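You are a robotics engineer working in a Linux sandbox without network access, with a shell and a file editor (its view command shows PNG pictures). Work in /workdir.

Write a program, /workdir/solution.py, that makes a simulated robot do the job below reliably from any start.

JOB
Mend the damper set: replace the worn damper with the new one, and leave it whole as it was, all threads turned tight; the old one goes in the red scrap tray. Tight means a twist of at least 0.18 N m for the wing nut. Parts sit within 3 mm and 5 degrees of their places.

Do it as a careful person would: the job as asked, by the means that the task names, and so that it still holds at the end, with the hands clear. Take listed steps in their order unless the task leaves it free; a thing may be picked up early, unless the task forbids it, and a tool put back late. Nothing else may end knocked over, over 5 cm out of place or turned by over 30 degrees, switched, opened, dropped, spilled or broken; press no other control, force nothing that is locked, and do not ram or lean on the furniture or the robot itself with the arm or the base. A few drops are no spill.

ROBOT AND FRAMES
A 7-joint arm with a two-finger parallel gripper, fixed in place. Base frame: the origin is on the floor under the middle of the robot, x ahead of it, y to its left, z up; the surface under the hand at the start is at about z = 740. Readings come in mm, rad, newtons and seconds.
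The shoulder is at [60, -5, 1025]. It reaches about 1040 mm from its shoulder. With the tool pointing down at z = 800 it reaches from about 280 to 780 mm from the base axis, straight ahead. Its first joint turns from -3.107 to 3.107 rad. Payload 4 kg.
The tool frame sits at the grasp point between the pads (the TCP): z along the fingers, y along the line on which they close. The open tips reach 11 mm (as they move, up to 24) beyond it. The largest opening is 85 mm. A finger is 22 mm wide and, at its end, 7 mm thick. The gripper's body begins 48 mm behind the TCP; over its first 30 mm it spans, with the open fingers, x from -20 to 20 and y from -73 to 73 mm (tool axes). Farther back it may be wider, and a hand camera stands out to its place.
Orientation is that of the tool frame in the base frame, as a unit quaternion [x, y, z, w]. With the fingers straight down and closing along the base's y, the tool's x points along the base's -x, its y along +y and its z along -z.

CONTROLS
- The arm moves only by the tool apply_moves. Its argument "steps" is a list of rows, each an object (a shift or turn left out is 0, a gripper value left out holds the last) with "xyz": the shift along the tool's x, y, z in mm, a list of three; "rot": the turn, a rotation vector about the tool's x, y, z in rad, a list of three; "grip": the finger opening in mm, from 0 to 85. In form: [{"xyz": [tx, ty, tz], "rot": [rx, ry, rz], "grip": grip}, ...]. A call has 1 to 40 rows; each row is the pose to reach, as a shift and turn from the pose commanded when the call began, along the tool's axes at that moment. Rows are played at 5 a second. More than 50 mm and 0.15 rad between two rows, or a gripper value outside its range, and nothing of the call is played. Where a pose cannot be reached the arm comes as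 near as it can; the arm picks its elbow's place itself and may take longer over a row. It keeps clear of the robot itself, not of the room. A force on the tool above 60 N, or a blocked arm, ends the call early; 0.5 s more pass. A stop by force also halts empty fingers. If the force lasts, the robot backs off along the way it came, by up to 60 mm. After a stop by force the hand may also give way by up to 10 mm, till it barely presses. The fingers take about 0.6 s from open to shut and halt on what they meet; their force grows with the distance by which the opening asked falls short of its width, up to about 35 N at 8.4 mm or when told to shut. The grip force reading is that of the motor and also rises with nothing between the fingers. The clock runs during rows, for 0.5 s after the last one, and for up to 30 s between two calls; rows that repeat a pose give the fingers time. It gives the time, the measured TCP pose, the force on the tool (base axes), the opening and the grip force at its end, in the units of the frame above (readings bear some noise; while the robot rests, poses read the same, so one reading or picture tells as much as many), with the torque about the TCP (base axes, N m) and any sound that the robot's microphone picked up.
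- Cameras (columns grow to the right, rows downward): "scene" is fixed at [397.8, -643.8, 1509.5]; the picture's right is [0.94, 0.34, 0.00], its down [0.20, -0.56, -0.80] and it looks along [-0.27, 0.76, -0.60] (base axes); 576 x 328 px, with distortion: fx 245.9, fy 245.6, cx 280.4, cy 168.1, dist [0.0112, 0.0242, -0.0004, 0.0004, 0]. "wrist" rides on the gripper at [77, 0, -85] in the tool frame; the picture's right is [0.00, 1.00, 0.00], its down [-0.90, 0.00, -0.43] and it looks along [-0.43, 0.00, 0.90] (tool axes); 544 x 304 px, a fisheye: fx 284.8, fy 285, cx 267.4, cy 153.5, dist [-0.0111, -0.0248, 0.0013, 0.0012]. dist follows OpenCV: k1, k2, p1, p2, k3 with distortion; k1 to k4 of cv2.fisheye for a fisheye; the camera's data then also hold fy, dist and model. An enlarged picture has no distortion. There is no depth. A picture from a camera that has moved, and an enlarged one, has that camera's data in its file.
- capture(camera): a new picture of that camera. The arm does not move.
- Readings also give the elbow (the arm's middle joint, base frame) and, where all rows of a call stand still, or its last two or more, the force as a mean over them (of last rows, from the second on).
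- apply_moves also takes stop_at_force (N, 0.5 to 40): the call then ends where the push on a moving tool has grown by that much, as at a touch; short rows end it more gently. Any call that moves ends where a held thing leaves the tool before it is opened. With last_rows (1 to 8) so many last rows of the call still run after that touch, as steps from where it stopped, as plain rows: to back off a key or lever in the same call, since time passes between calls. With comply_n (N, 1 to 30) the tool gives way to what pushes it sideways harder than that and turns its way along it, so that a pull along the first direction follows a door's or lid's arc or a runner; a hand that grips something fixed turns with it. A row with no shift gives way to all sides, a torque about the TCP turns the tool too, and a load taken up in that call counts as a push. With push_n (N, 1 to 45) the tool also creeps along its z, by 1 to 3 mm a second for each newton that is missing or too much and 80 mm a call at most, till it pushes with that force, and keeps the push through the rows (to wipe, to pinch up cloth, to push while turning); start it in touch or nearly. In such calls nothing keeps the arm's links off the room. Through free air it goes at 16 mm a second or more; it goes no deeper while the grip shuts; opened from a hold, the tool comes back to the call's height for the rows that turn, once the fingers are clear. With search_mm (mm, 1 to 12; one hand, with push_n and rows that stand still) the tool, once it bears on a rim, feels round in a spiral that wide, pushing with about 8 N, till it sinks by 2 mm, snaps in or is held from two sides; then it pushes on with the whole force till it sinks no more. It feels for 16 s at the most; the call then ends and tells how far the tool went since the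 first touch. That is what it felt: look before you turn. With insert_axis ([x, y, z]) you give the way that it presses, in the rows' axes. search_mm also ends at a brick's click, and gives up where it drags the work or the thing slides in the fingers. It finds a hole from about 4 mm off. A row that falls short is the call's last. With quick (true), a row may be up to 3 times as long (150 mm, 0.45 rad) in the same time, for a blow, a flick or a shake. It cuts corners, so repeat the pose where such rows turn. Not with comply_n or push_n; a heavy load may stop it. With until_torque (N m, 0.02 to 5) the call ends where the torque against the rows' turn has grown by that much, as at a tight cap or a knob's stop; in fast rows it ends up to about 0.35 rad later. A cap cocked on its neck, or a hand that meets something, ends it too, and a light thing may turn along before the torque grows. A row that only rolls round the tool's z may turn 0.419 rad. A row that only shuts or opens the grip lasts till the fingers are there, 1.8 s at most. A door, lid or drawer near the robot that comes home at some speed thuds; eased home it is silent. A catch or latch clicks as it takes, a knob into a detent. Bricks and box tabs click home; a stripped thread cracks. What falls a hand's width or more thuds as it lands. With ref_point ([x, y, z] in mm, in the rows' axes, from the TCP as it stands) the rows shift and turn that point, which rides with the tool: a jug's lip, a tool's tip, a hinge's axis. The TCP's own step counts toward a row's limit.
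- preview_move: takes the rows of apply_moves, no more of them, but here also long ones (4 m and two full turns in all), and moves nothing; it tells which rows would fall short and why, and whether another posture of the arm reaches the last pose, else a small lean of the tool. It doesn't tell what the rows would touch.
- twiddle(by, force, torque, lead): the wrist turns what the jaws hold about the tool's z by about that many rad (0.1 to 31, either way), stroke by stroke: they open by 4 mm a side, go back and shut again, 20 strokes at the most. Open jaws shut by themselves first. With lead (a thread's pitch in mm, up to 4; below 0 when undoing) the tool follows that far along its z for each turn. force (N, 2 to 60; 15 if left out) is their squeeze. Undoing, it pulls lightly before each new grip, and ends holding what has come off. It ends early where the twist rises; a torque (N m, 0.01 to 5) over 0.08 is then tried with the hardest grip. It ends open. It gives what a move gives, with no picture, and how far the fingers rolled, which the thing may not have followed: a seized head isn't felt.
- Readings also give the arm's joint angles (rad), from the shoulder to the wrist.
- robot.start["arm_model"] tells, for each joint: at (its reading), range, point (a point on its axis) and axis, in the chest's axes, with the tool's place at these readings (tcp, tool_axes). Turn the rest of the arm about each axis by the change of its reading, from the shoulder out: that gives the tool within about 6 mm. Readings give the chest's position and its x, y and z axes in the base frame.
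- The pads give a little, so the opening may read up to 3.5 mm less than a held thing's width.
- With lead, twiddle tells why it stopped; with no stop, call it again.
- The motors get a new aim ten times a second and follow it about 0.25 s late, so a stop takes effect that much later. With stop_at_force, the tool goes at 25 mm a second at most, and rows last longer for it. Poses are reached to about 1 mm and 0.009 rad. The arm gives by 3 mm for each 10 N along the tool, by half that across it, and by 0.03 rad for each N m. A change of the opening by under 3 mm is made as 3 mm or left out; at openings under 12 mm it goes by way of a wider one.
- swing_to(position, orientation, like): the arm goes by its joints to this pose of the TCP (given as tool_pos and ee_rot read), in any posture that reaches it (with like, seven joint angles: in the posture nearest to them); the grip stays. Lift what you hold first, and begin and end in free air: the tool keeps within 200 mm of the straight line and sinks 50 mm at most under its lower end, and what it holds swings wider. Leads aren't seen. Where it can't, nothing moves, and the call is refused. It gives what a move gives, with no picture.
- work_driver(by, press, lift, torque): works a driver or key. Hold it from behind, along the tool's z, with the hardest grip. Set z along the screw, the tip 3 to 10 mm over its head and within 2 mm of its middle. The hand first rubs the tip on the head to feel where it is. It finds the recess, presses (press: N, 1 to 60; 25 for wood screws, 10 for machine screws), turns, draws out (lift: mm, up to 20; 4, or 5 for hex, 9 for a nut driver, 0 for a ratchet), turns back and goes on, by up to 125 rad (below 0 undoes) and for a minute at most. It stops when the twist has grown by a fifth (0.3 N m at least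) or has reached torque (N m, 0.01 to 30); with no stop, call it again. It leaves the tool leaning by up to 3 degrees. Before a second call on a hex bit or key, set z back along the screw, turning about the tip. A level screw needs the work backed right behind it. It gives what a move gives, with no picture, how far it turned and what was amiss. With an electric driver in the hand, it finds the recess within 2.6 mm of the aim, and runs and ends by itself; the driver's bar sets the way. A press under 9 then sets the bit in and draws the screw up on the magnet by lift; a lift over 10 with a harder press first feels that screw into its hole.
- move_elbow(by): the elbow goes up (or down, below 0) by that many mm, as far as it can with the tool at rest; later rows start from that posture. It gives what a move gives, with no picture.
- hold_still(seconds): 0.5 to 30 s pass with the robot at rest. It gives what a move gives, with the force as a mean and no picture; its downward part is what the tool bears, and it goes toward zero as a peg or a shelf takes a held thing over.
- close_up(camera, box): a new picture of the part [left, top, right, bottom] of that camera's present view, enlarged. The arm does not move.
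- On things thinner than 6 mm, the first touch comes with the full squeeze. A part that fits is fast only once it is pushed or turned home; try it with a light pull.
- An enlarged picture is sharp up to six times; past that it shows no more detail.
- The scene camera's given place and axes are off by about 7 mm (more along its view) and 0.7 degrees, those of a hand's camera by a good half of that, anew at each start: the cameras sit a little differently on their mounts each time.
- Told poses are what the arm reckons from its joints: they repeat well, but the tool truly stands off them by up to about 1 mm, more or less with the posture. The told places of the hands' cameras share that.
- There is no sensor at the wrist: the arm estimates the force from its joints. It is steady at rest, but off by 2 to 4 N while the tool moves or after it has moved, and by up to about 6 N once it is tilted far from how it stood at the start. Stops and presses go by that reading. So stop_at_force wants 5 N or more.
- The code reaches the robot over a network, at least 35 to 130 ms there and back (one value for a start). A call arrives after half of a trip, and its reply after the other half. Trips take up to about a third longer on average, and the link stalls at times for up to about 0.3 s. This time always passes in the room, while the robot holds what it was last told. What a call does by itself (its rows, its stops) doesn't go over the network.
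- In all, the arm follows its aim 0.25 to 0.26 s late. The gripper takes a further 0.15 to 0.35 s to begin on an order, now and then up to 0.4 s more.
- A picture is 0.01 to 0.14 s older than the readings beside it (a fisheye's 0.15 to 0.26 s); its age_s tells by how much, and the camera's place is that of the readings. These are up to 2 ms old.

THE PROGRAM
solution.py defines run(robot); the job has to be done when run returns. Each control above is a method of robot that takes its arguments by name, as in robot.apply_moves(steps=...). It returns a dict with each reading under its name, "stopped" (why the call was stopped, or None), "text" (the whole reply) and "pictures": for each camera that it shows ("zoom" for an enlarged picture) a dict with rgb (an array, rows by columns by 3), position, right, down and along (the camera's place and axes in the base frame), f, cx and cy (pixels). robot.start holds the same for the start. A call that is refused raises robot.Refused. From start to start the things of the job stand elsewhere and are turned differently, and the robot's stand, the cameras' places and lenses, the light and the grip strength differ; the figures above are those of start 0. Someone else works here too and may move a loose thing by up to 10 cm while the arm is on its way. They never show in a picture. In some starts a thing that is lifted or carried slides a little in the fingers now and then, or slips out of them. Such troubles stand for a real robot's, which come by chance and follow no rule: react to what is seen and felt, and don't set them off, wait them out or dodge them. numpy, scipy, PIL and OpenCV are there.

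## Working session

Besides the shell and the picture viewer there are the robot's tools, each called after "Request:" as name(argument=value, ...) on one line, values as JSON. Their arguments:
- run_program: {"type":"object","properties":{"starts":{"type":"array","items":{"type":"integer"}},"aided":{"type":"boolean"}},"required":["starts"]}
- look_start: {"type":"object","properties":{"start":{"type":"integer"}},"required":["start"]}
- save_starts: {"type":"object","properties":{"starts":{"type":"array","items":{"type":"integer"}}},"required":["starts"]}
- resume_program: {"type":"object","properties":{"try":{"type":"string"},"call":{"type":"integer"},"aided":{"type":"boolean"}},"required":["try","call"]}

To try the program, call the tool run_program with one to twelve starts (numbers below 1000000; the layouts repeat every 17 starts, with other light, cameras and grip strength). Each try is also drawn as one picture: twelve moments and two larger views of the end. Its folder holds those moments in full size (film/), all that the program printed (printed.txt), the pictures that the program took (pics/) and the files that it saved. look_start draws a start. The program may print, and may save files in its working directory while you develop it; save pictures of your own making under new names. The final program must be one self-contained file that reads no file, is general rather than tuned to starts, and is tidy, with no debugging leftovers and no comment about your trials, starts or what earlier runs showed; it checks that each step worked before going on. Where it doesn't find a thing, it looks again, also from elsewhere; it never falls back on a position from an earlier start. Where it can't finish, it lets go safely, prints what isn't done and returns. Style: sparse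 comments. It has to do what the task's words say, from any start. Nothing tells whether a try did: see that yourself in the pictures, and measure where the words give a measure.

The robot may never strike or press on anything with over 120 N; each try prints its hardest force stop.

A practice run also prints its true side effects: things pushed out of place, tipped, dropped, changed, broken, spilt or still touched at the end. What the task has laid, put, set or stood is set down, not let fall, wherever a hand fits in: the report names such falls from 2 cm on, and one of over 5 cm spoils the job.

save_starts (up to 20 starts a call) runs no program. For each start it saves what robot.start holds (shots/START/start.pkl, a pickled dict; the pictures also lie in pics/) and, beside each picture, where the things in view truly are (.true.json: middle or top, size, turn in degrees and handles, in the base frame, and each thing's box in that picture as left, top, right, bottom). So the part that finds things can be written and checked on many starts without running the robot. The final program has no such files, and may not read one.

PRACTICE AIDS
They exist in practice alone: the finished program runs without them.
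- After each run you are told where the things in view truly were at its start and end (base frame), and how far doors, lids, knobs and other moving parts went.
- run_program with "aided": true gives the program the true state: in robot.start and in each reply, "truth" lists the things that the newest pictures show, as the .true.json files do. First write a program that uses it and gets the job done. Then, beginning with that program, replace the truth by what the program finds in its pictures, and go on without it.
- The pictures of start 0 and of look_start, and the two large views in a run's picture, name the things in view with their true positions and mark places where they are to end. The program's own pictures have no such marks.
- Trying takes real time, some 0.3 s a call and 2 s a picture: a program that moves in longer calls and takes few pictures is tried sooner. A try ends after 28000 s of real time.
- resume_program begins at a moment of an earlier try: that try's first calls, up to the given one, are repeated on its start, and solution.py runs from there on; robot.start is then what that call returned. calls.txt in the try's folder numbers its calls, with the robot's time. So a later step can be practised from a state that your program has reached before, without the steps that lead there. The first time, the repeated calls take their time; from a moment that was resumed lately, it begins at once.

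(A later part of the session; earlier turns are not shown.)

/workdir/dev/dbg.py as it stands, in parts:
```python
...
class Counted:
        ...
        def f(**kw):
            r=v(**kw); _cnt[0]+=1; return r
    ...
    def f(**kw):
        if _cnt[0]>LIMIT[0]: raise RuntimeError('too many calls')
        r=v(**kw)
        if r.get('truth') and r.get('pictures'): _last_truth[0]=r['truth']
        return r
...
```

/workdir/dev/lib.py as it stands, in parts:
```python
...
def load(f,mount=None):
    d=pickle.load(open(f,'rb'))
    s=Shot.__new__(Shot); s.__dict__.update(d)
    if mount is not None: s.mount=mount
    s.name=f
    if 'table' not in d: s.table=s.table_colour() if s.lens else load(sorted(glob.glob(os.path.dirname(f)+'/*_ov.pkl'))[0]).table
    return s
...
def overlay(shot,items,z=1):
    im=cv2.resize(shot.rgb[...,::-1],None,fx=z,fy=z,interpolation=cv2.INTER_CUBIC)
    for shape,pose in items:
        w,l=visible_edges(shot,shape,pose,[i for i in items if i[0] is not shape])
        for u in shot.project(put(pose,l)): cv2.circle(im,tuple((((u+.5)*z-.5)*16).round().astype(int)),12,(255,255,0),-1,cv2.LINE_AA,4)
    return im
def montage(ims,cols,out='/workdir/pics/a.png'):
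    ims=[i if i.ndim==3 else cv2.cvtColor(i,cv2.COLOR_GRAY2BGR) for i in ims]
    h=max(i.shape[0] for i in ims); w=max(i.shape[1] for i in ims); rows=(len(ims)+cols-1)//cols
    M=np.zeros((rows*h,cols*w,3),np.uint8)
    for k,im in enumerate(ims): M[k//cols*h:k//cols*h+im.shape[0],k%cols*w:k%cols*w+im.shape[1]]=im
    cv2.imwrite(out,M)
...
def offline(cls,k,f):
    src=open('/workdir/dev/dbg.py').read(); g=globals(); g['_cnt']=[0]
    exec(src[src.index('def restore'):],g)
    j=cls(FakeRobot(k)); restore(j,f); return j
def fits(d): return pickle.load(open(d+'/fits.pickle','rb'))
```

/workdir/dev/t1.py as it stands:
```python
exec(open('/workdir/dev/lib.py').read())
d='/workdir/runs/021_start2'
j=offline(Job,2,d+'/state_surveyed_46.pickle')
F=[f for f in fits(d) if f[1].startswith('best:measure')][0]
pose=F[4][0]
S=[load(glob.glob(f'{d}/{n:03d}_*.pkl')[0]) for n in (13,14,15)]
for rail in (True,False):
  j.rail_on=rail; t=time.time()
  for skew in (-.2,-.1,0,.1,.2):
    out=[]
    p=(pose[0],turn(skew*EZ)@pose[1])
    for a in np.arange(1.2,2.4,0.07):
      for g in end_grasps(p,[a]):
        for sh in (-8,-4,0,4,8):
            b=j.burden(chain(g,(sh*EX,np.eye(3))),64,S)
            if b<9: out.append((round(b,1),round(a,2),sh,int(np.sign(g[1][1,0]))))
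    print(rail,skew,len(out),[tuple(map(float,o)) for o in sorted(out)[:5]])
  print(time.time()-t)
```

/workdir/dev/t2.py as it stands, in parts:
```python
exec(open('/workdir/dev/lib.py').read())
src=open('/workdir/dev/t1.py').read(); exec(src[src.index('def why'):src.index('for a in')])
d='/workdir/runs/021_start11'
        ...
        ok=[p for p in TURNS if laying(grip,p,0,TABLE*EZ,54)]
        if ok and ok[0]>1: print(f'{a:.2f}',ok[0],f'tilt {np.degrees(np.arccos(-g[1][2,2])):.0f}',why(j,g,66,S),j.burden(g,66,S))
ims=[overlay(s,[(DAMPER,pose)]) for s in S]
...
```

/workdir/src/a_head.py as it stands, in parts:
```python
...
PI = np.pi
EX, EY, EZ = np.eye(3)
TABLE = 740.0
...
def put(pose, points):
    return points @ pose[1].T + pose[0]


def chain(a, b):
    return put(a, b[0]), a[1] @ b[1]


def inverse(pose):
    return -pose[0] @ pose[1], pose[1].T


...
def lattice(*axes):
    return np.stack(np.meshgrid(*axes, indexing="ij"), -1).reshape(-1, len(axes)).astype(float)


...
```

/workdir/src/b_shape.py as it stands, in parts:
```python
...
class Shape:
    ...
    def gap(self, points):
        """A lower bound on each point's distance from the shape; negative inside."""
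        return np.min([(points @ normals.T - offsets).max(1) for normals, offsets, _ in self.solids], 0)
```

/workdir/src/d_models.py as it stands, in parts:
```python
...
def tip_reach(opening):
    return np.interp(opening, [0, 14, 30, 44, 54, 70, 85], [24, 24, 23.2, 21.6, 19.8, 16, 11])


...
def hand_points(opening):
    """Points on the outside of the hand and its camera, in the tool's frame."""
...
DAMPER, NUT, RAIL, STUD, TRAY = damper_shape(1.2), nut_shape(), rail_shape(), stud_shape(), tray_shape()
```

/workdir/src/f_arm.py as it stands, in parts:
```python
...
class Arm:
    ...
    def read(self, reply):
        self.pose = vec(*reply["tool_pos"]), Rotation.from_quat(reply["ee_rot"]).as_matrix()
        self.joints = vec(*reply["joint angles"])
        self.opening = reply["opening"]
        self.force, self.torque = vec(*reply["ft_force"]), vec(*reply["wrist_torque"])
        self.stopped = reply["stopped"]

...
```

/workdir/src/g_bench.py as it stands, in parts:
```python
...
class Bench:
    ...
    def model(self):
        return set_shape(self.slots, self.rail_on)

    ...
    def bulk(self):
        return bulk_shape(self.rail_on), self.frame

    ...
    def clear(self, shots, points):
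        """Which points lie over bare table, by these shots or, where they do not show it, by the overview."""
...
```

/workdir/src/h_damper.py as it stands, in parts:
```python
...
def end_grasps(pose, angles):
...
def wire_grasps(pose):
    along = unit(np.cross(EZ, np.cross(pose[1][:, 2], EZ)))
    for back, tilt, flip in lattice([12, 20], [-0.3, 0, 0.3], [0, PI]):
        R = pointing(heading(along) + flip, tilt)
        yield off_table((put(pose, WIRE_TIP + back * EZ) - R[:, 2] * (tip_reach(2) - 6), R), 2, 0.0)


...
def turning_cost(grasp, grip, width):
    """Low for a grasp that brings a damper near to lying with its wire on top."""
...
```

```bash
cd /workdir && for k in 2 0; do grep -n 'STEP nut_on (1' runs/026_start$k/log.txt; awk '/STEP nut_on \(1/{p=1} p' runs/026_start$k/log.txt | grep -v scan | sed 's/  */ /g' | cut -c1-230 | head -12; done; grep -h 'TRUE\|tight?\|TROUBLE\|SOUND' runs/026_start{11,2,0}/log.txt | cut -c1-150
```

```text
282:[699 1070s] STEP nut_on (1,)
[699 1070s] STEP nut_on (1,)
[711 1090s] fit best:find_nut<nut_on<attempt NUT [75, 76] 0.72 [526.54 164.83 740.94] rv[-0. 0.1 99.4]
[717 1101s] fit reach_for<take<nut_on NUT [77] 0.95 [526.53 164.65 740.99] rv[ 0. 0.1 99.7] d [-0. -0.19 0.05] [-0. 0.04 0.27]
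[719 1103s] STOP play<line<lower stopped in row 4: the force on the tool changed by as much as was asked; the commanded pose now lies on the row's line, as far along as the tool got
[721 1106s] STOP play<line<lower stopped in row 3: the force on the tool changed by as much as was asked; the commanded pose now lies on the row's line, as far along as the tool got
[723 1108s] lower reach_for<take<nut_on left 17.2 p [525.8 163.9 784.1] err [ 0.1 -0.1 0.1] [-0.25 0.06 -0. ] F [-1.8 -1.4 0.8] T [ 0.13 -0.37 -0.11] g 44.0 q [ 0.11 0.79 -0.37 1.67 0.39 0.75 1.07] 
[723 1108s] TROUBLE reach_for<take<nut_on the fingers do not get round the wing nut
[734 1123s] fit best:see_nut<nut_on<attempt NUT [78, 79] 0.26 [677.79 267.71 855.08] rv[ 0.3 0.4 70.2]
[747 1144s] fit best:find_nut<nut_on<attempt NUT [81, 82] 0.72 [526.69 164.69 740.83] rv[-0. -0.1 99.2]
[753 1156s] fit reach_for<take<nut_on NUT [83] 0.96 [526.45 164.64 740.86] rv[ 0. 0.1 99.7] d [-0.24 -0.05 0.04] [-0.05 0.15 0.45]
[755 1158s] STOP play<line<lower stopped in row 4: the force on the tool changed by as much as was asked; the commanded pose now lies on the row's line, as far along as the tool got
[757 1160s] STOP play<line<lower stopped in row 2: the force on the tool changed by as much as was asked; the commanded pose now lies on the row's line, as far along as the tool got
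290:[695 1116s] STEP nut_on (1,)
[695 1116s] STEP nut_on (1,)
[710 1141s] fit best:find_nut<nut_on<attempt NUT [75, 76] 0.76 [429.27 278.95 741.35] rv[ -0. 0.2 103.6]
[716 1153s] fit reach_for<take<nut_on NUT [77] 0.94 [429.45 278.71 741.39] rv[ 0. 0.2 103.8] d [ 0.17 -0.24 0.04] [0.03 0.02 0.23]
[718 1155s] STOP play<line<lower stopped in row 3: the force on the tool changed by as much as was asked; the commanded pose now lies on the row's line, as far along as the tool got
[720 1157s] lower reach_for<take<nut_on left 25.6 p [429.6 278.4 792.9] err [ 0. -0.7 -0.5] [-0.09 0.07 0.5 ] F [-1.9 -1.1 3.6] T [ 0.05 -0.23 -0.06] g 43.6 q [ 0.4 0.73 -0.38 1.78 0.41 0.7 0.81] 
[720 1157s] TROUBLE reach_for<take<nut_on the fingers do not get round the wing nut
[730 1172s] fit best:see_nut<nut_on<attempt NUT [78, 79] 0.22 [577.9 318.58 856.59] rv[ 0.1 0.2 71.6]
[742 1194s] fit best:find_nut<nut_on<attempt NUT [81, 82] 0.7 [429.27 278.84 741.32] rv[ -0.1 0.1 103.6]
[748 1201s] fit reach_for<take<nut_on NUT [83] 0.94 [429.29 278.8 741.35] rv[ 0. 0.2 103.9] d [ 0.02 -0.04 0.04] [-0.01 0.1 0.24]
[750 1203s] STOP play<line<lower stopped in row 3: the force on the tool changed by as much as was asked; the commanded pose now lies on the row's line, as far along as the tool got
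[752 1205s] lower reach_for<take<nut_on left 20.2 p [428. 278.2 787.5] err [ 0. 0.1 -0.2] [ 0.09 -0.07 -0.09] F [-4.2 -2.5 2.6] T [ 0.16 -0.38 -0.11] g 43.2 q [ 0.39 0.74 -0.4 1.78 0.43 0.7 0.79] 
[752 1205s] TROUBLE reach_for<take<nut_on the fingers do not get round the wing nut
[447 710s]   TRUE slot new damper [431.0, 293.0, 751.0] -59.0 90
[447 710s]   TRUE slot worn damper [630.0, 245.0, 802.0] -90.0 0
[536 831s]   TRUE slot new damper [630.0, 245.0, 802.0] -90.0 1
[536 831s]   TRUE slot worn damper [581.0, 516.0, 755.0] -15.0 90
[674 1048s] tight? False 0.11 0.08 13.2
[675 1048s] tight? False 0.11 0.04 13.2
[676 1050s] tight? False 0.11 -0.01 13.2
[677 1050s] tight? False 0.11 -0.07 13.2
[681 1055s] tight? False 0.11 0.12 12.9
[682 1056s] tight? False 0.11 0.24 12.9
[683 1057s] tight? False 0.11 0.3 12.9
[686 1060s] tight? True 0.11 1.15 18.5
[797 1259s] tight? False 0.17 0.03 12.9
[798 1260s] tight? False 0.17 -0.19 13.2
[799 1261s] tight? False 0.17 -0.03 13.2
[800 1262s] tight? False 0.17 0.04 13.2
[804 1267s] tight? False 0.16 0.04 13.2
[805 1268s] tight? False 0.16 0.39 12.9
[808 1271s] tight? True 0.16 1.13 18.5
[440 689s]   TRUE slot new damper [476.0, 220.0, 751.0] -70.0 90
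[440 689s]   TRUE slot worn damper [680.0, 145.0, 802.0] -90.0 0
[530 814s]   TRUE slot new damper [680.0, 145.0, 802.0] -90.0 0
[530 814s]   TRUE slot worn damper [624.0, 400.0, 755.0] -14.0 90
[669 1030s] tight? False -0.01 -0.24 13.2
[670 1031s] tight? False -0.01 -0.28 13.2
[671 1032s] tight? False -0.01 -0.31 13.2
[672 1033s] tight? False -0.01 -0.08 13.2
[676 1038s] tight? False -0.02 -0.11 13.2
[677 1039s] tight? False -0.02 -0.07 13.2
[678 1040s] tight? False -0.02 0.12 12.7
[679 1041s] tight? False -0.02 0.15 13.2
[684 1049s] tight? False -0.01 0.27 13.2
[687 1052s] tight? True -0.01 1.15 17.6
[723 1108s] TROUBLE reach_for<take<nut_on the fingers do not get round the wing nut
[759 1162s] TROUBLE reach_for<take<nut_on the fingers do not get round the wing nut
[792 1215s] TROUBLE reach_for<take<nut_on the fingers do not get round the wing nut
[825 1267s] TROUBLE reach_for<take<nut_on the fingers do not get round the wing nut
[421 690s]   TRUE slot new damper [313.0, 431.0, 751.0] 164.0 90
[421 690s]   TRUE slot worn damper [580.0, 194.0, 802.0] -90.0 0
[519 840s]   TRUE slot new damper [580.0, 195.0, 802.0] -90.0 1
[519 840s]   TRUE slot worn damper [580.0, 477.0, 755.0] 1.0 90
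[659 1066s] tight? False -0.01 -0.16 13.2
[660 1068s] tight? False -0.01 -0.26 13.2
[661 1069s] tight? False -0.01 -0.24 13.2
[662 1070s] tight? False -0.01 -0.25 13.2
[666 1075s] tight? False -0.01 -0.24 12.8
[667 1076s] tight? False -0.01 -0.2 12.8
[668 1077s] tight? False -0.01 -0.01 12.8
[669 1078s] tight? False -0.01 -0.06 12.8
[674 1086s] tight? False -0.02 -0.39 13.2
[675 1088s] tight? False -0.02 0.01 12.8
[676 1088s] tight? False -0.02 0.11 12.8
[677 1090s] tight? False -0.02 0.23 12.8
[683 1096s] tight? True -0.01 1.27 18.0
[720 1157s] TROUBLE reach_for<take<nut_on the fingers do not get round the wing nut
[752 1205s] TROUBLE reach_for<take<nut_on the fingers do not get round the wing nut
[785 1254s] TROUBLE reach_for<take<nut_on the fingers do not get round the wing nut
[821 1314s] TROUBLE reach_for<take<nut_on the fingers do not get round the wing nut
```

```bash
cd /workdir && awk '/STEP nut_on \(0/{p=1} p' runs/026_start0/log.txt | grep -v 'scan\|tight?\|shut' | sed 's/  */ /g; s/the commanded pose.*//; s/ p \[[^]]*\]//' | cut -c1-210 | sed -n 8,60p
```

```text
[602 948s] spin -3.14 -3.14 err [-0.1 -0.45 0.3 ] [-0.04 -0.41 0.33] F [-2.1 -0.6 4.4] T [ 0.23 -0.2 0. ] g 14.0 q [ 0.66 0.77 0.84 1.47 -0.6 1.16 -1.09] 
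[605 952s] let go wing nut [579.64 102.35 861.96] rv[ -0.1 0.1 -78.6]
[606 955s] spin 3.14 3.14 err [ 1.4 -0.25 -1.7 ] [0.16 0.02 0.33] F [ 0. -0.2 0.9] T [-0.18 0. -0.1 ] g 43.6 q [-0.41 1.16 -1.46 1.41 1.14 1.53 0.8 ] 
[609 961s] spin -3.14 -3.14 err [ 0.1 -0.35 -2. ] [ 0.16 0.02 -0.03] F [-3. -3.3 1. ] T [ 0.3 -0.01 -0.16] g 14.0 q [ 0.66 0.78 0.85 1.47 -0.61 1.17 -1.09] 
[611 965s] spin 3.14 3.14 err [ 0.9 -0.35 -1.7 ] [0.07 0.09 0.05] F [-0.4 -1.5 0.5] T [ 0.25 -0.14 -0.15] g 44.0 q [-0.41 1.15 -1.46 1.41 1.14 1.53 0.79] 
[614 972s] spin -3.14 -3.14 err [ 0. -0.55 -1.7 ] [ 0.1 -0.23 -0.03] F [-3.3 -2.4 0.1] T [ 0.08 -0.13 -0.03] g 14.0 q [ 0.66 0.78 0.85 1.47 -0.61 1.17 -1.09] 
[616 976s] spin 3.14 3.14 err [ 1.2 -1.45 -1.9 ] [ 0.18 -0.15 0.13] F [-0.2 -1.5 1.2] T [ 0.12 -0.13 0.04] g 44.0 q [-0.41 1.15 -1.46 1.42 1.14 1.53 0.79] 
[619 982s] spin -3.14 -3.14 err [ 0.3 -1.15 -2.1 ] [-0.06 -0.25 -0.12] F [-3.3 -4.4 1.7] T [-0.04 -0.03 0.03] g 12.8 q [ 0.66 0.78 0.85 1.47 -0.62 1.16 -1.09] 
[621 987s] spin 3.14 3.14 err [ 0.5 0.35 -1.7 ] [-0.22 -0.27 0.13] F [ 0.5 -0.7 1.5] T [-0.03 -0.02 -0.06] g 44.0 q [-0.4 1.15 -1.45 1.42 1.14 1.52 0.79] 
[624 992s] spin -3.14 -3.14 err [ 0. -0.65 -1.6 ] [-0.06 -0.25 -0.28] F [-1.7 -3.4 1.5] T [0.18 0.14 0.01] g 12.8 q [ 0.67 0.78 0.86 1.48 -0.62 1.16 -1.09] 
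[626 996s] spin 3.14 3.14 err [ 1.1 -1.55 -1.2 ] [ 0.09 -0.07 0.3 ] F [ 0.4 -1.1 1.9] T [ 0.09 0.03 -0.01] g 44.0 q [-0.41 1.15 -1.45 1.42 1.14 1.52 0.8 ] 
[629 1002s] spin -3.14 -3.14 err [ 0.1 -0.55 -1.8 ] [-0.15 -0.18 -0.28] F [-2.7 -4.3 1.5] T [0.24 0.11 0.01] g 12.8 q [ 0.67 0.79 0.85 1.47 -0.62 1.16 -1.09] 
[631 1007s] spin 3.14 3.14 err [ 1. -0.95 -1.3 ] [ 0.02 -0.16 0.3 ] F [-1.1 -1.1 2. ] T [ 0.04 -0.27 -0.07] g 44.0 q [-0.4 1.15 -1.45 1.42 1.14 1.52 0.8 ] 
[634 1012s] spin -3.14 -3.14 err [ 0.1 -0.45 -1.5 ] [ 0.12 -0.4 -0.44] F [-3. -3. 1.6] T [ 0.18 -0.02 -0.05] g 12.8 q [ 0.67 0.79 0.86 1.48 -0.63 1.16 -1.09] 
[636 1016s] spin 3.14 3.14 err [ 0.5 -0.65 -1.9 ] [ 0.28 -0.38 0.3 ] F [0.5 0. 0.7] T [-0.12 -0.04 -0.05] g 44.0 q [-0.41 1.15 -1.45 1.43 1.14 1.51 0.79] 
[639 1022s] spin -3.14 -3.14 err [ 0. -0.45 -1.8 ] [ 0.03 -0.32 -0.12] F [-3.2 -2.6 1.5] T [0.05 0. 0.02] g 12.8 q [ 0.67 0.79 0.86 1.48 -0.62 1.16 -1.08] 
[641 1027s] spin 3.14 3.14 err [ 1.2 -0.65 -1.8 ] [ 0.09 -0.07 0.05] F [-0.9 -1.2 1.7] T [ 0.13 -0.11 -0.03] g 44.0 q [-0.41 1.15 -1.44 1.42 1.14 1.51 0.79] 
[644 1033s] spin -3.14 -3.14 err [ 0.1 -0.65 -2.1 ] [-0.06 -0.25 -0.35] F [-4.4 -3.8 0.2] T [ 0.2 -0.21 -0.01] g 12.8 q [ 0.67 0.79 0.86 1.48 -0.63 1.16 -1.09] 
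[646 1038s] spin 3.14 3.14 err [ 0.6 -1.05 -1.7 ] [-0.22 -0.27 0.05] F [-1.1 -2.3 2.1] T [ 0.24 -0.19 -0.05] g 44.0 q [-0.4 1.15 -1.44 1.42 1.14 1.51 0.79] 
[649 1045s] spin -3.14 -3.14 err [ 0.1 -0.25 -2.1 ] [ 0.25 -0.06 -0.03] F [-2.6 -2.3 2.2] T [ 0.1 -0.01 -0.08] g 12.8 q [-0.26 0.84 -0.85 1.43 0.65 1.17 -2.06] 
[651 1050s] spin 3.14 3.14 err [ 0.4 -0.15 -1.8 ] [ 0.18 -0.15 0.3 ] F [-0.1 -0.1 1.5] T [-0.11 -0.1 -0.21] g 44.0 q [-0.41 1.16 -1.46 1.42 1.15 1.52 0.79] 
[654 1057s] spin -3.14 -3.14 err [ 0.1 -0.45 -2. ] [ 0.02 -0.16 0.05] F [-3.3 -2.2 3.2] T [ 0.02 -0.17 0. ] g 12.8 q [-0.28 0.86 -0.9 1.43 0.69 1.18 -2.09] 
[656 1062s] spin 3.14 3.14 err [ 0.7 -0.25 -1.8 ] [ 0.03 -0.32 0.3 ] F [-0.8 -1.6 2.5] T [ 0.1 -0.13 -0.09] g 44.0 q [-0.41 1.18 -1.48 1.43 1.17 1.54 0.78] 
[659 1066s] STOP spin<screw_down<nut_on stopped in row 6: the torque grew by the amount asked; 
[659 1066s] spin -3.14 -0.94 err [ 0.5 -0.25 -1.85] [0. 0. 0.] F [-0.8 0.2 3.1] T [-0.12 -0.23 -0.16] g 13.2 q [-0.39 1.09 -1.35 1.42 1.06 1.44 -0.12] stopped in row 6: the torque grew by the amount asked; 
[660 1068s] STOP spin<screw_down<nut_on stopped in row 3: the torque grew by the amount asked; 
[660 1068s] spin -2.20 -0.21 err [ 0.5 -0.35 -1.82] [ 0.03 -0.11 -0. ] F [-0.3 -1. 2.6] T [ 0.2 -0.13 -0.26] g 13.2 q [-0.39 1.07 -1.3 1.42 1.02 1.41 -0.31] stopped in row 3: the torque grew by the amount asked
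[661 1069s] STOP spin<screw_down<nut_on stopped in row 3: the torque grew by the amount asked; 
[661 1069s] spin -1.99 -0.15 err [ 0.1 -0.65 -1.89] [ 0. 0. -0.] F [-1.5 -1.8 1.4] T [ 0.15 -0.13 -0.24] g 13.2 q [-0.38 1.04 -1.27 1.42 1. 1.39 -0.45] stopped in row 3: the torque grew by the amount asked; 
[662 1070s] STOP spin<screw_down<nut_on stopped in row 3: the torque grew by the amount asked; 
[662 1070s] spin -1.83 -0.14 err [ 0. -0.65 -1.87] [0. 0. 0.] F [-0.6 -0.3 2.1] T [ 0. -0.08 -0.25] g 13.2 q [-0.38 1.03 -1.24 1.42 0.97 1.37 -0.58] stopped in row 3: the torque grew by the amount asked; 
[666 1075s] STOP spin<screw_down<nut_on stopped in row 3: the torque grew by the amount asked; 
[666 1075s] spin -1.69 -0.14 err [-0.1 -0.65 -1.85] [0.11 0.01 0. ] F [-1.6 0.1 1.3] T [-0.18 0.01 -0.24] g 12.8 q [-0.37 1. -1.19 1.42 0.93 1.34 -0.69] stopped in row 3: the torque grew by the amount asked; 
[667 1076s] STOP spin<screw_down<nut_on stopped in row 2: the torque grew by the amount asked; 
[667 1076s] spin -1.55 -0.07 err [-0.3 -0.65 -1.83] [-0.01 0.11 -0. ] F [-2.4 -0.9 2.9] T [ 0.02 -0.15 -0.2 ] g 12.8 q [-0.37 1. -1.18 1.42 0.93 1.33 -0.77] stopped in row 2: the torque grew by the amount asked
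[668 1077s] STOP spin<screw_down<nut_on stopped in row 2: the torque grew by the amount asked; 
[668 1077s] spin -1.47 -0.08 err [-0.2 -0.65 -1.82] [ 0.11 0.12 -0. ] F [-1.9 -1.9 1. ] T [ 0.3 0.01 -0.01] g 12.8 q [-0.36 0.98 -1.15 1.42 0.9 1.31 -0.83] stopped in row 2: the torque grew by the amount asked;
[669 1078s] STOP spin<screw_down<nut_on stopped in row 2: the torque grew by the amount asked; 
[669 1078s] spin -1.39 -0.08 err [-0.3 -0.55 -1.81] [ 0.12 0.23 -0. ] F [-2.6 -0.5 1.6] T [ 0.09 -0.15 -0.06] g 12.8 q [-0.35 0.97 -1.14 1.42 0.89 1.31 -0.9 ] stopped in row 2: the torque grew by the amount ask
[671 1083s] spin 3.14 3.14 err [ 0. -0.25 -1.71] [ 0.23 -0.01 0.11] F [-0.3 -0.3 1.1] T [-0.01 0. -0.08] g 44.0 q [-0.41 1.27 -1.62 1.42 1.28 1.66 2.05] 
[674 1086s] STOP spin<screw_down<nut_on stopped in row 2: the torque grew by the amount asked; 
[674 1086s] spin -4.46 -0.07 err [-0.4 -0.45 -1.6 ] [ 0. 0. -0.] F [-1.6 -1.4 2.6] T [ 0.11 -0.03 -0.39] g 13.2 q [-0.41 1.26 -1.61 1.42 1.27 1.65 1.98] stopped in row 2: the torque grew by the amount asked; 
[675 1088s] STOP spin<screw_down<nut_on stopped in row 2: the torque grew by the amount asked; 
[675 1088s] spin -4.39 -0.07 err [-0.4 -0.45 -1.59] [0.01 0.11 0. ] F [-1. -2.3 2.4] T [ 0.23 -0.03 0.01] g 12.8 q [-0.41 1.25 -1.59 1.42 1.26 1.64 1.91] stopped in row 2: the torque grew by the amount asked; 
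[676 1088s] STOP spin<screw_down<nut_on stopped in row 2: the torque grew by the amount asked; 
[676 1088s] spin -4.32 -0.06 err [ 0.3 -0.65 -1.68] [0.02 0.11 0. ] F [ 0.1 -2.4 1.8] T [ 0.33 -0.13 0.11] g 12.8 q [-0.41 1.25 -1.58 1.42 1.25 1.63 1.85] stopped in row 2: the torque grew by the amount asked; 
[677 1090s] STOP spin<screw_down<nut_on stopped in row 2: the torque grew by the amount asked; 
[677 1090s] spin -4.25 -0.05 err [ 0.1 -0.65 -1.67] [ 0. 0. -0.] F [-0.6 -1.6 1.4] T [ 0.21 -0.14 0.23] g 12.8 q [-0.41 1.24 -1.57 1.42 1.24 1.62 1.8 ] stopped in row 2: the torque grew by the amount asked; 
[681 1094s] STOP spin<screw_down<nut_on stopped in row 2: the torque grew by the amount asked; 
[681 1094s] spin -4.20 -0.05 err [-0.1 -0.55 -1.56] [ 0.11 -0.02 -0. ] F [ 0.2 -1.1 1.7] T [ 0.02 -0.29 0.52] g 13.6 q [-0.41 1.23 -1.55 1.42 1.23 1.6 1.76] stopped in row 2: the torque grew by the amount asked
[682 1095s] spin -0.10 -0.10 err [-0.3 -0.65 -1.56] [0. 0. 1.05] F [-0.7 -2.2 3.6] T [-0.05 -0.09 1.09] g 16.0 q [-0.41 1.23 -1.56 1.42 1.23 1.61 1.67] 
[683 1096s] spin -0.10 -0.10 err [-0.5 -0.65 -1.66] [ 0.11 -0.03 1.22] F [-1.1 -1.3 2.3] T [ 0.02 -0.5 1.27] g 18.0 q [-0.41 1.22 -1.54 1.42 1.22 1.59 1.58] 
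[695 1116s] fit best:see_nut<nut_on<attempt NUT [72, 73] 0.86 [580.04 102.15 857.07] rv[-0. -0.1 3. ]
```

```bash
cd /workdir && cat > dev/room.py <<'EOF'
exec(open('/workdir/dev/lib.py').read())
src=open('/workdir/dev/t1.py').read()
def why(self,pose,opening,shots):
    ease, wrist = self.arm.model.ease(pose), put(inverse(self.bench), self.arm.model.wrist(pose))
    local = hand_points(round(opening))
    points, margin = put(pose, local), 0.8 + 0.045 * (tip_reach(opening) - local[:, 2])
    height = points[:, 2] - TABLE
    unknown = (height < 110)
    inner = put(inverse(self.frame), points); B=self.bulk[0]
    g=(B.gap(inner)-margin).min()
    unknown &= B.gap(inner * [1, 1, 0] + EZ) > 8
    unknown[unknown] = ~self.clear(shots, points[unknown])
    return f'ease {ease:.2f} w {wrist[:2].round()} table {(height-margin+1).min():.1f} bulk {g:.1f} unk {unknown.sum()} low {height[unknown].min(initial=999):.0f} at {points[unknown][height[unknown].argmin()].round() if unknown.any() else None}'
run_,k=sys.argv[1],int(sys.argv[1].split('start')[1]); n=int(sys.argv[2]) if len(sys.argv)>2 else 0
d='/workdir/runs/'+run_
j=offline(Job,k%17,glob.glob(d+'/state_prepare*')[0])
F=[f for f in fits(d) if f[1].startswith('best:measure')][n]
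pose=F[4][0]; a=F[3][0][0]
S=[load(glob.glob(f'{d}/{n:03d}_*.pkl')[0]) for n in (a,a+1,a+2)]
print(pose[0],put(inverse(j.bench),pose[0]),pose[1])
for a in np.arange(-PI,PI,0.21):
    for g in list(end_grasps(pose,[a]))[::2]:
        c=turning_cost(g,chain(inverse(g),pose),54)
        if c<9: print(f'{a:.2f} {c:.1f}',f'tilt {np.degrees(np.arccos(-g[1][2,2])):.0f}',why(j,g,66,S))
for g in wire_grasps(pose): print('wire',f'{turning_cost(g,chain(inverse(g),pose),2.5):.1f}',why(j,g,14.5,S))
ims=[overlay(s,[(DAMPER,pose)]) for s in S]
cells=lattice(pose[0][0]+np.arange(-150,150,1.5),pose[0][1]+np.arange(-150,150,1.5),[TABLE+30])
m=j.clear(S,cells).reshape(200,200)[::-1,::-1]
ims.append(cv2.resize(np.uint8(m)*255,None,fx=2,fy=2,interpolation=0))
montage(ims,2)
EOF
python3 dev/room.py 026_start1
```

```text
Traceback (most recent call last):
  File "/workdir/dev/room.py", line 16, in <module>
    j=offline(Job,k%17,glob.glob(d+'/state_prepare*')[0])
  File "<string>", line 34, in offline
  File "<string>", line 30, in <module>
NameError: name 'Counted' is not defined
```

View /workdir/pics/a.png

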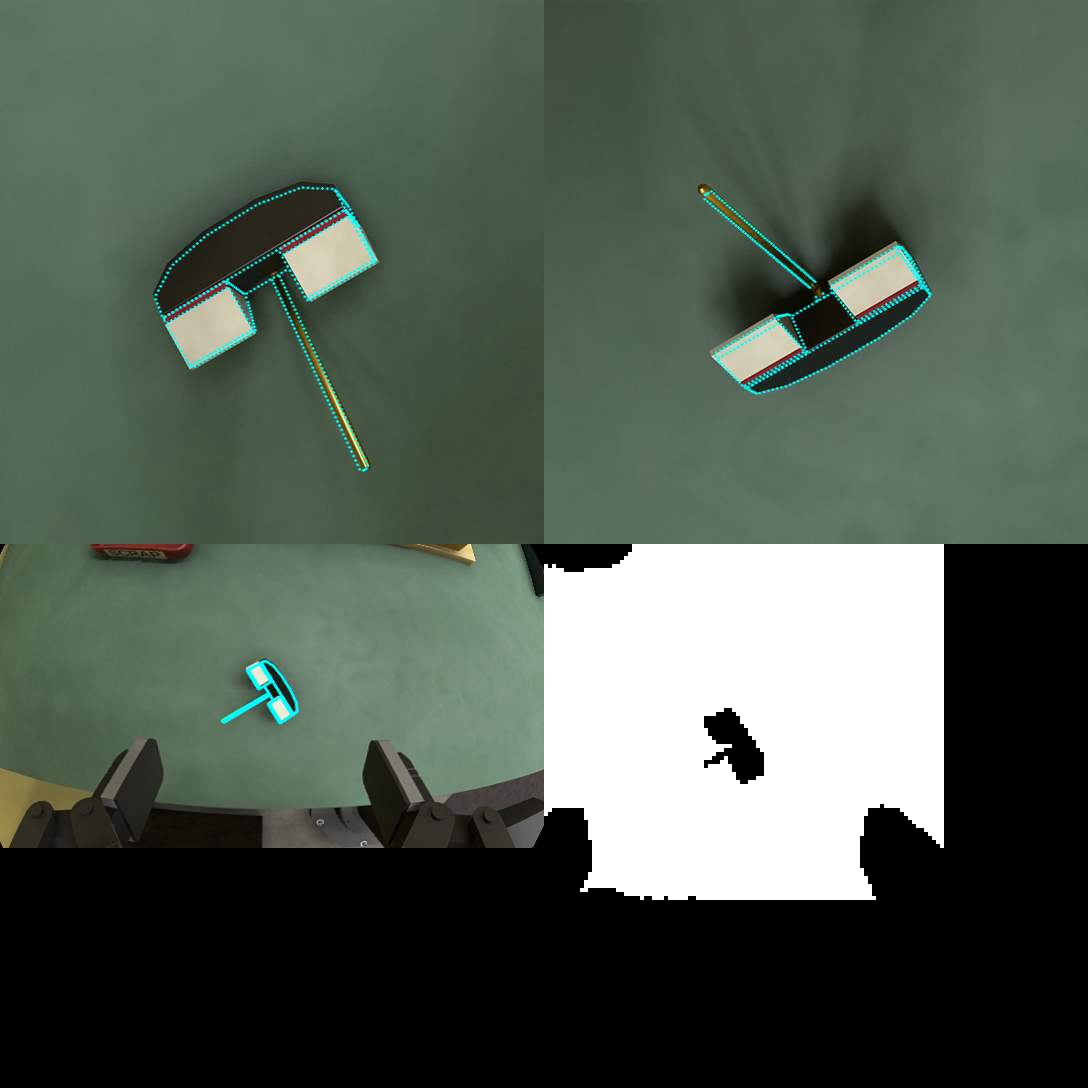

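```bash
cd /workdir && sed -i "s/exec(src\[src.index('def restore'):\],g)/exec(src[src.index('def restore'):src.index('def tru(')],g)/" dev/lib.py && python3 dev/room.py 026_start1
```

```text
[  76.83 -575.26  756.44] [  -5.21 -182.79   16.44] [[-0.99 -0.02 -0.16]
 [-0.16  0.01  0.99]
 [-0.01  1.   -0.01]]
1.27 1.7 tilt 18 ease 0.10 w [-102. -203.] table 6.8 bulk 0.9 unk 81 low 9 at [ 109. -565.  749.]
1.48 1.5 tilt 6 ease 0.48 w [ -38. -193.] table 8.8 bulk -10.8 unk 62 low 10 at [ 109. -566.  750.]
1.48 1.5 tilt 6 ease 0.01 w [ -38. -193.] table 8.8 bulk -10.8 unk 67 low 10 at [ 109. -566.  750.]
1.69 1.3 tilt 6 ease 0.87 w [  29. -182.] table 8.8 bulk -11.9 unk 39 low 10 at [ 112. -580.  750.]
1.69 1.3 tilt 6 ease -0.04 w [  29. -182.] table 8.8 bulk -11.9 unk 39 low 10 at [ 112. -580.  750.]
1.90 1.3 tilt 18 ease 0.49 w [  94. -172.] table 6.8 bulk -12.8 unk 40 low 8 at [ 111. -578.  748.]
1.90 1.3 tilt 18 ease -0.05 w [  94. -172.] table 6.8 bulk -12.8 unk 40 low 8 at [ 111. -578.  748.]
2.11 1.3 tilt 30 ease -0.08 w [ 154. -162.] table 5.2 bulk -6.6 unk 33 low 6 at [ 111. -576.  746.]
2.11 1.3 tilt 30 ease -0.08 w [ 154. -162.] table 5.2 bulk -6.6 unk 33 low 6 at [ 111. -576.  746.]
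2.32 1.4 tilt 42 ease -0.60 w [ 208. -153.] table 4.1 bulk -1.6 unk 29 low 5 at [ 111. -574.  745.]
2.32 1.4 tilt 42 ease -0.60 w [ 208. -153.] table 4.1 bulk -1.6 unk 28 low 5 at [ 111. -574.  745.]
2.53 1.6 tilt 54 ease -1.07 w [ 252. -145.] table -5.6 bulk -3.9 unk 27 low 4 at [ 110. -571.  744.]
2.53 1.6 tilt 54 ease -1.07 w [ 252. -145.] table 3.5 bulk -3.9 unk 23 low 4 at [ 110. -571.  744.]
wire 4.1 ease 0.06 w [ -56. -191.] table 0.2 bulk -13.2 unk 52 low 49 at [  95. -591.  789.]
wire 3.7 ease 0.13 w [ 135. -161.] table 0.2 bulk -2.6 unk 3 low 78 at [  84. -621.  818.]
wire 3.8 ease -0.05 w [  40. -176.] table 0.2 bulk -11.9 unk 17 low 72 at [  85. -627.  812.]
wire 3.8 ease 0.79 w [  40. -176.] table 0.2 bulk -11.9 unk 20 low 72 at [  81. -600.  812.]
wire 3.7 ease -0.07 w [ 135. -161.] table 0.2 bulk -2.6 unk 2 low 78 at [  84. -621.  818.]
wire 4.1 ease 0.22 w [ -56. -191.] table 0.2 bulk -13.2 unk 45 low 49 at [  65. -596.  789.]
wire 4.1 ease 0.07 w [ -64. -192.] table 0.2 bulk -13.2 unk 65 low 28 at [  95. -593.  768.]
wire 3.7 ease 0.21 w [ 127. -162.] table 0.2 bulk -1.4 unk 4 low 74 at [  85. -625.  814.]
wire 3.8 ease -0.05 w [  32. -177.] table 0.2 bulk -12.7 unk 24 low 72 at [  86. -632.  812.]
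wire 3.8 ease 0.77 w [  32. -177.] table 0.2 bulk -12.7 unk 25 low 72 at [  80. -592.  812.]
wire 3.7 ease -0.07 w [ 127. -162.] table 0.2 bulk -1.4 unk 4 low 74 at [  85. -625.  814.]
wire 4.1 ease 0.20 w [ -64. -192.] table 0.2 bulk -13.2 unk 59 low 28 at [  95. -593.  768.]
```

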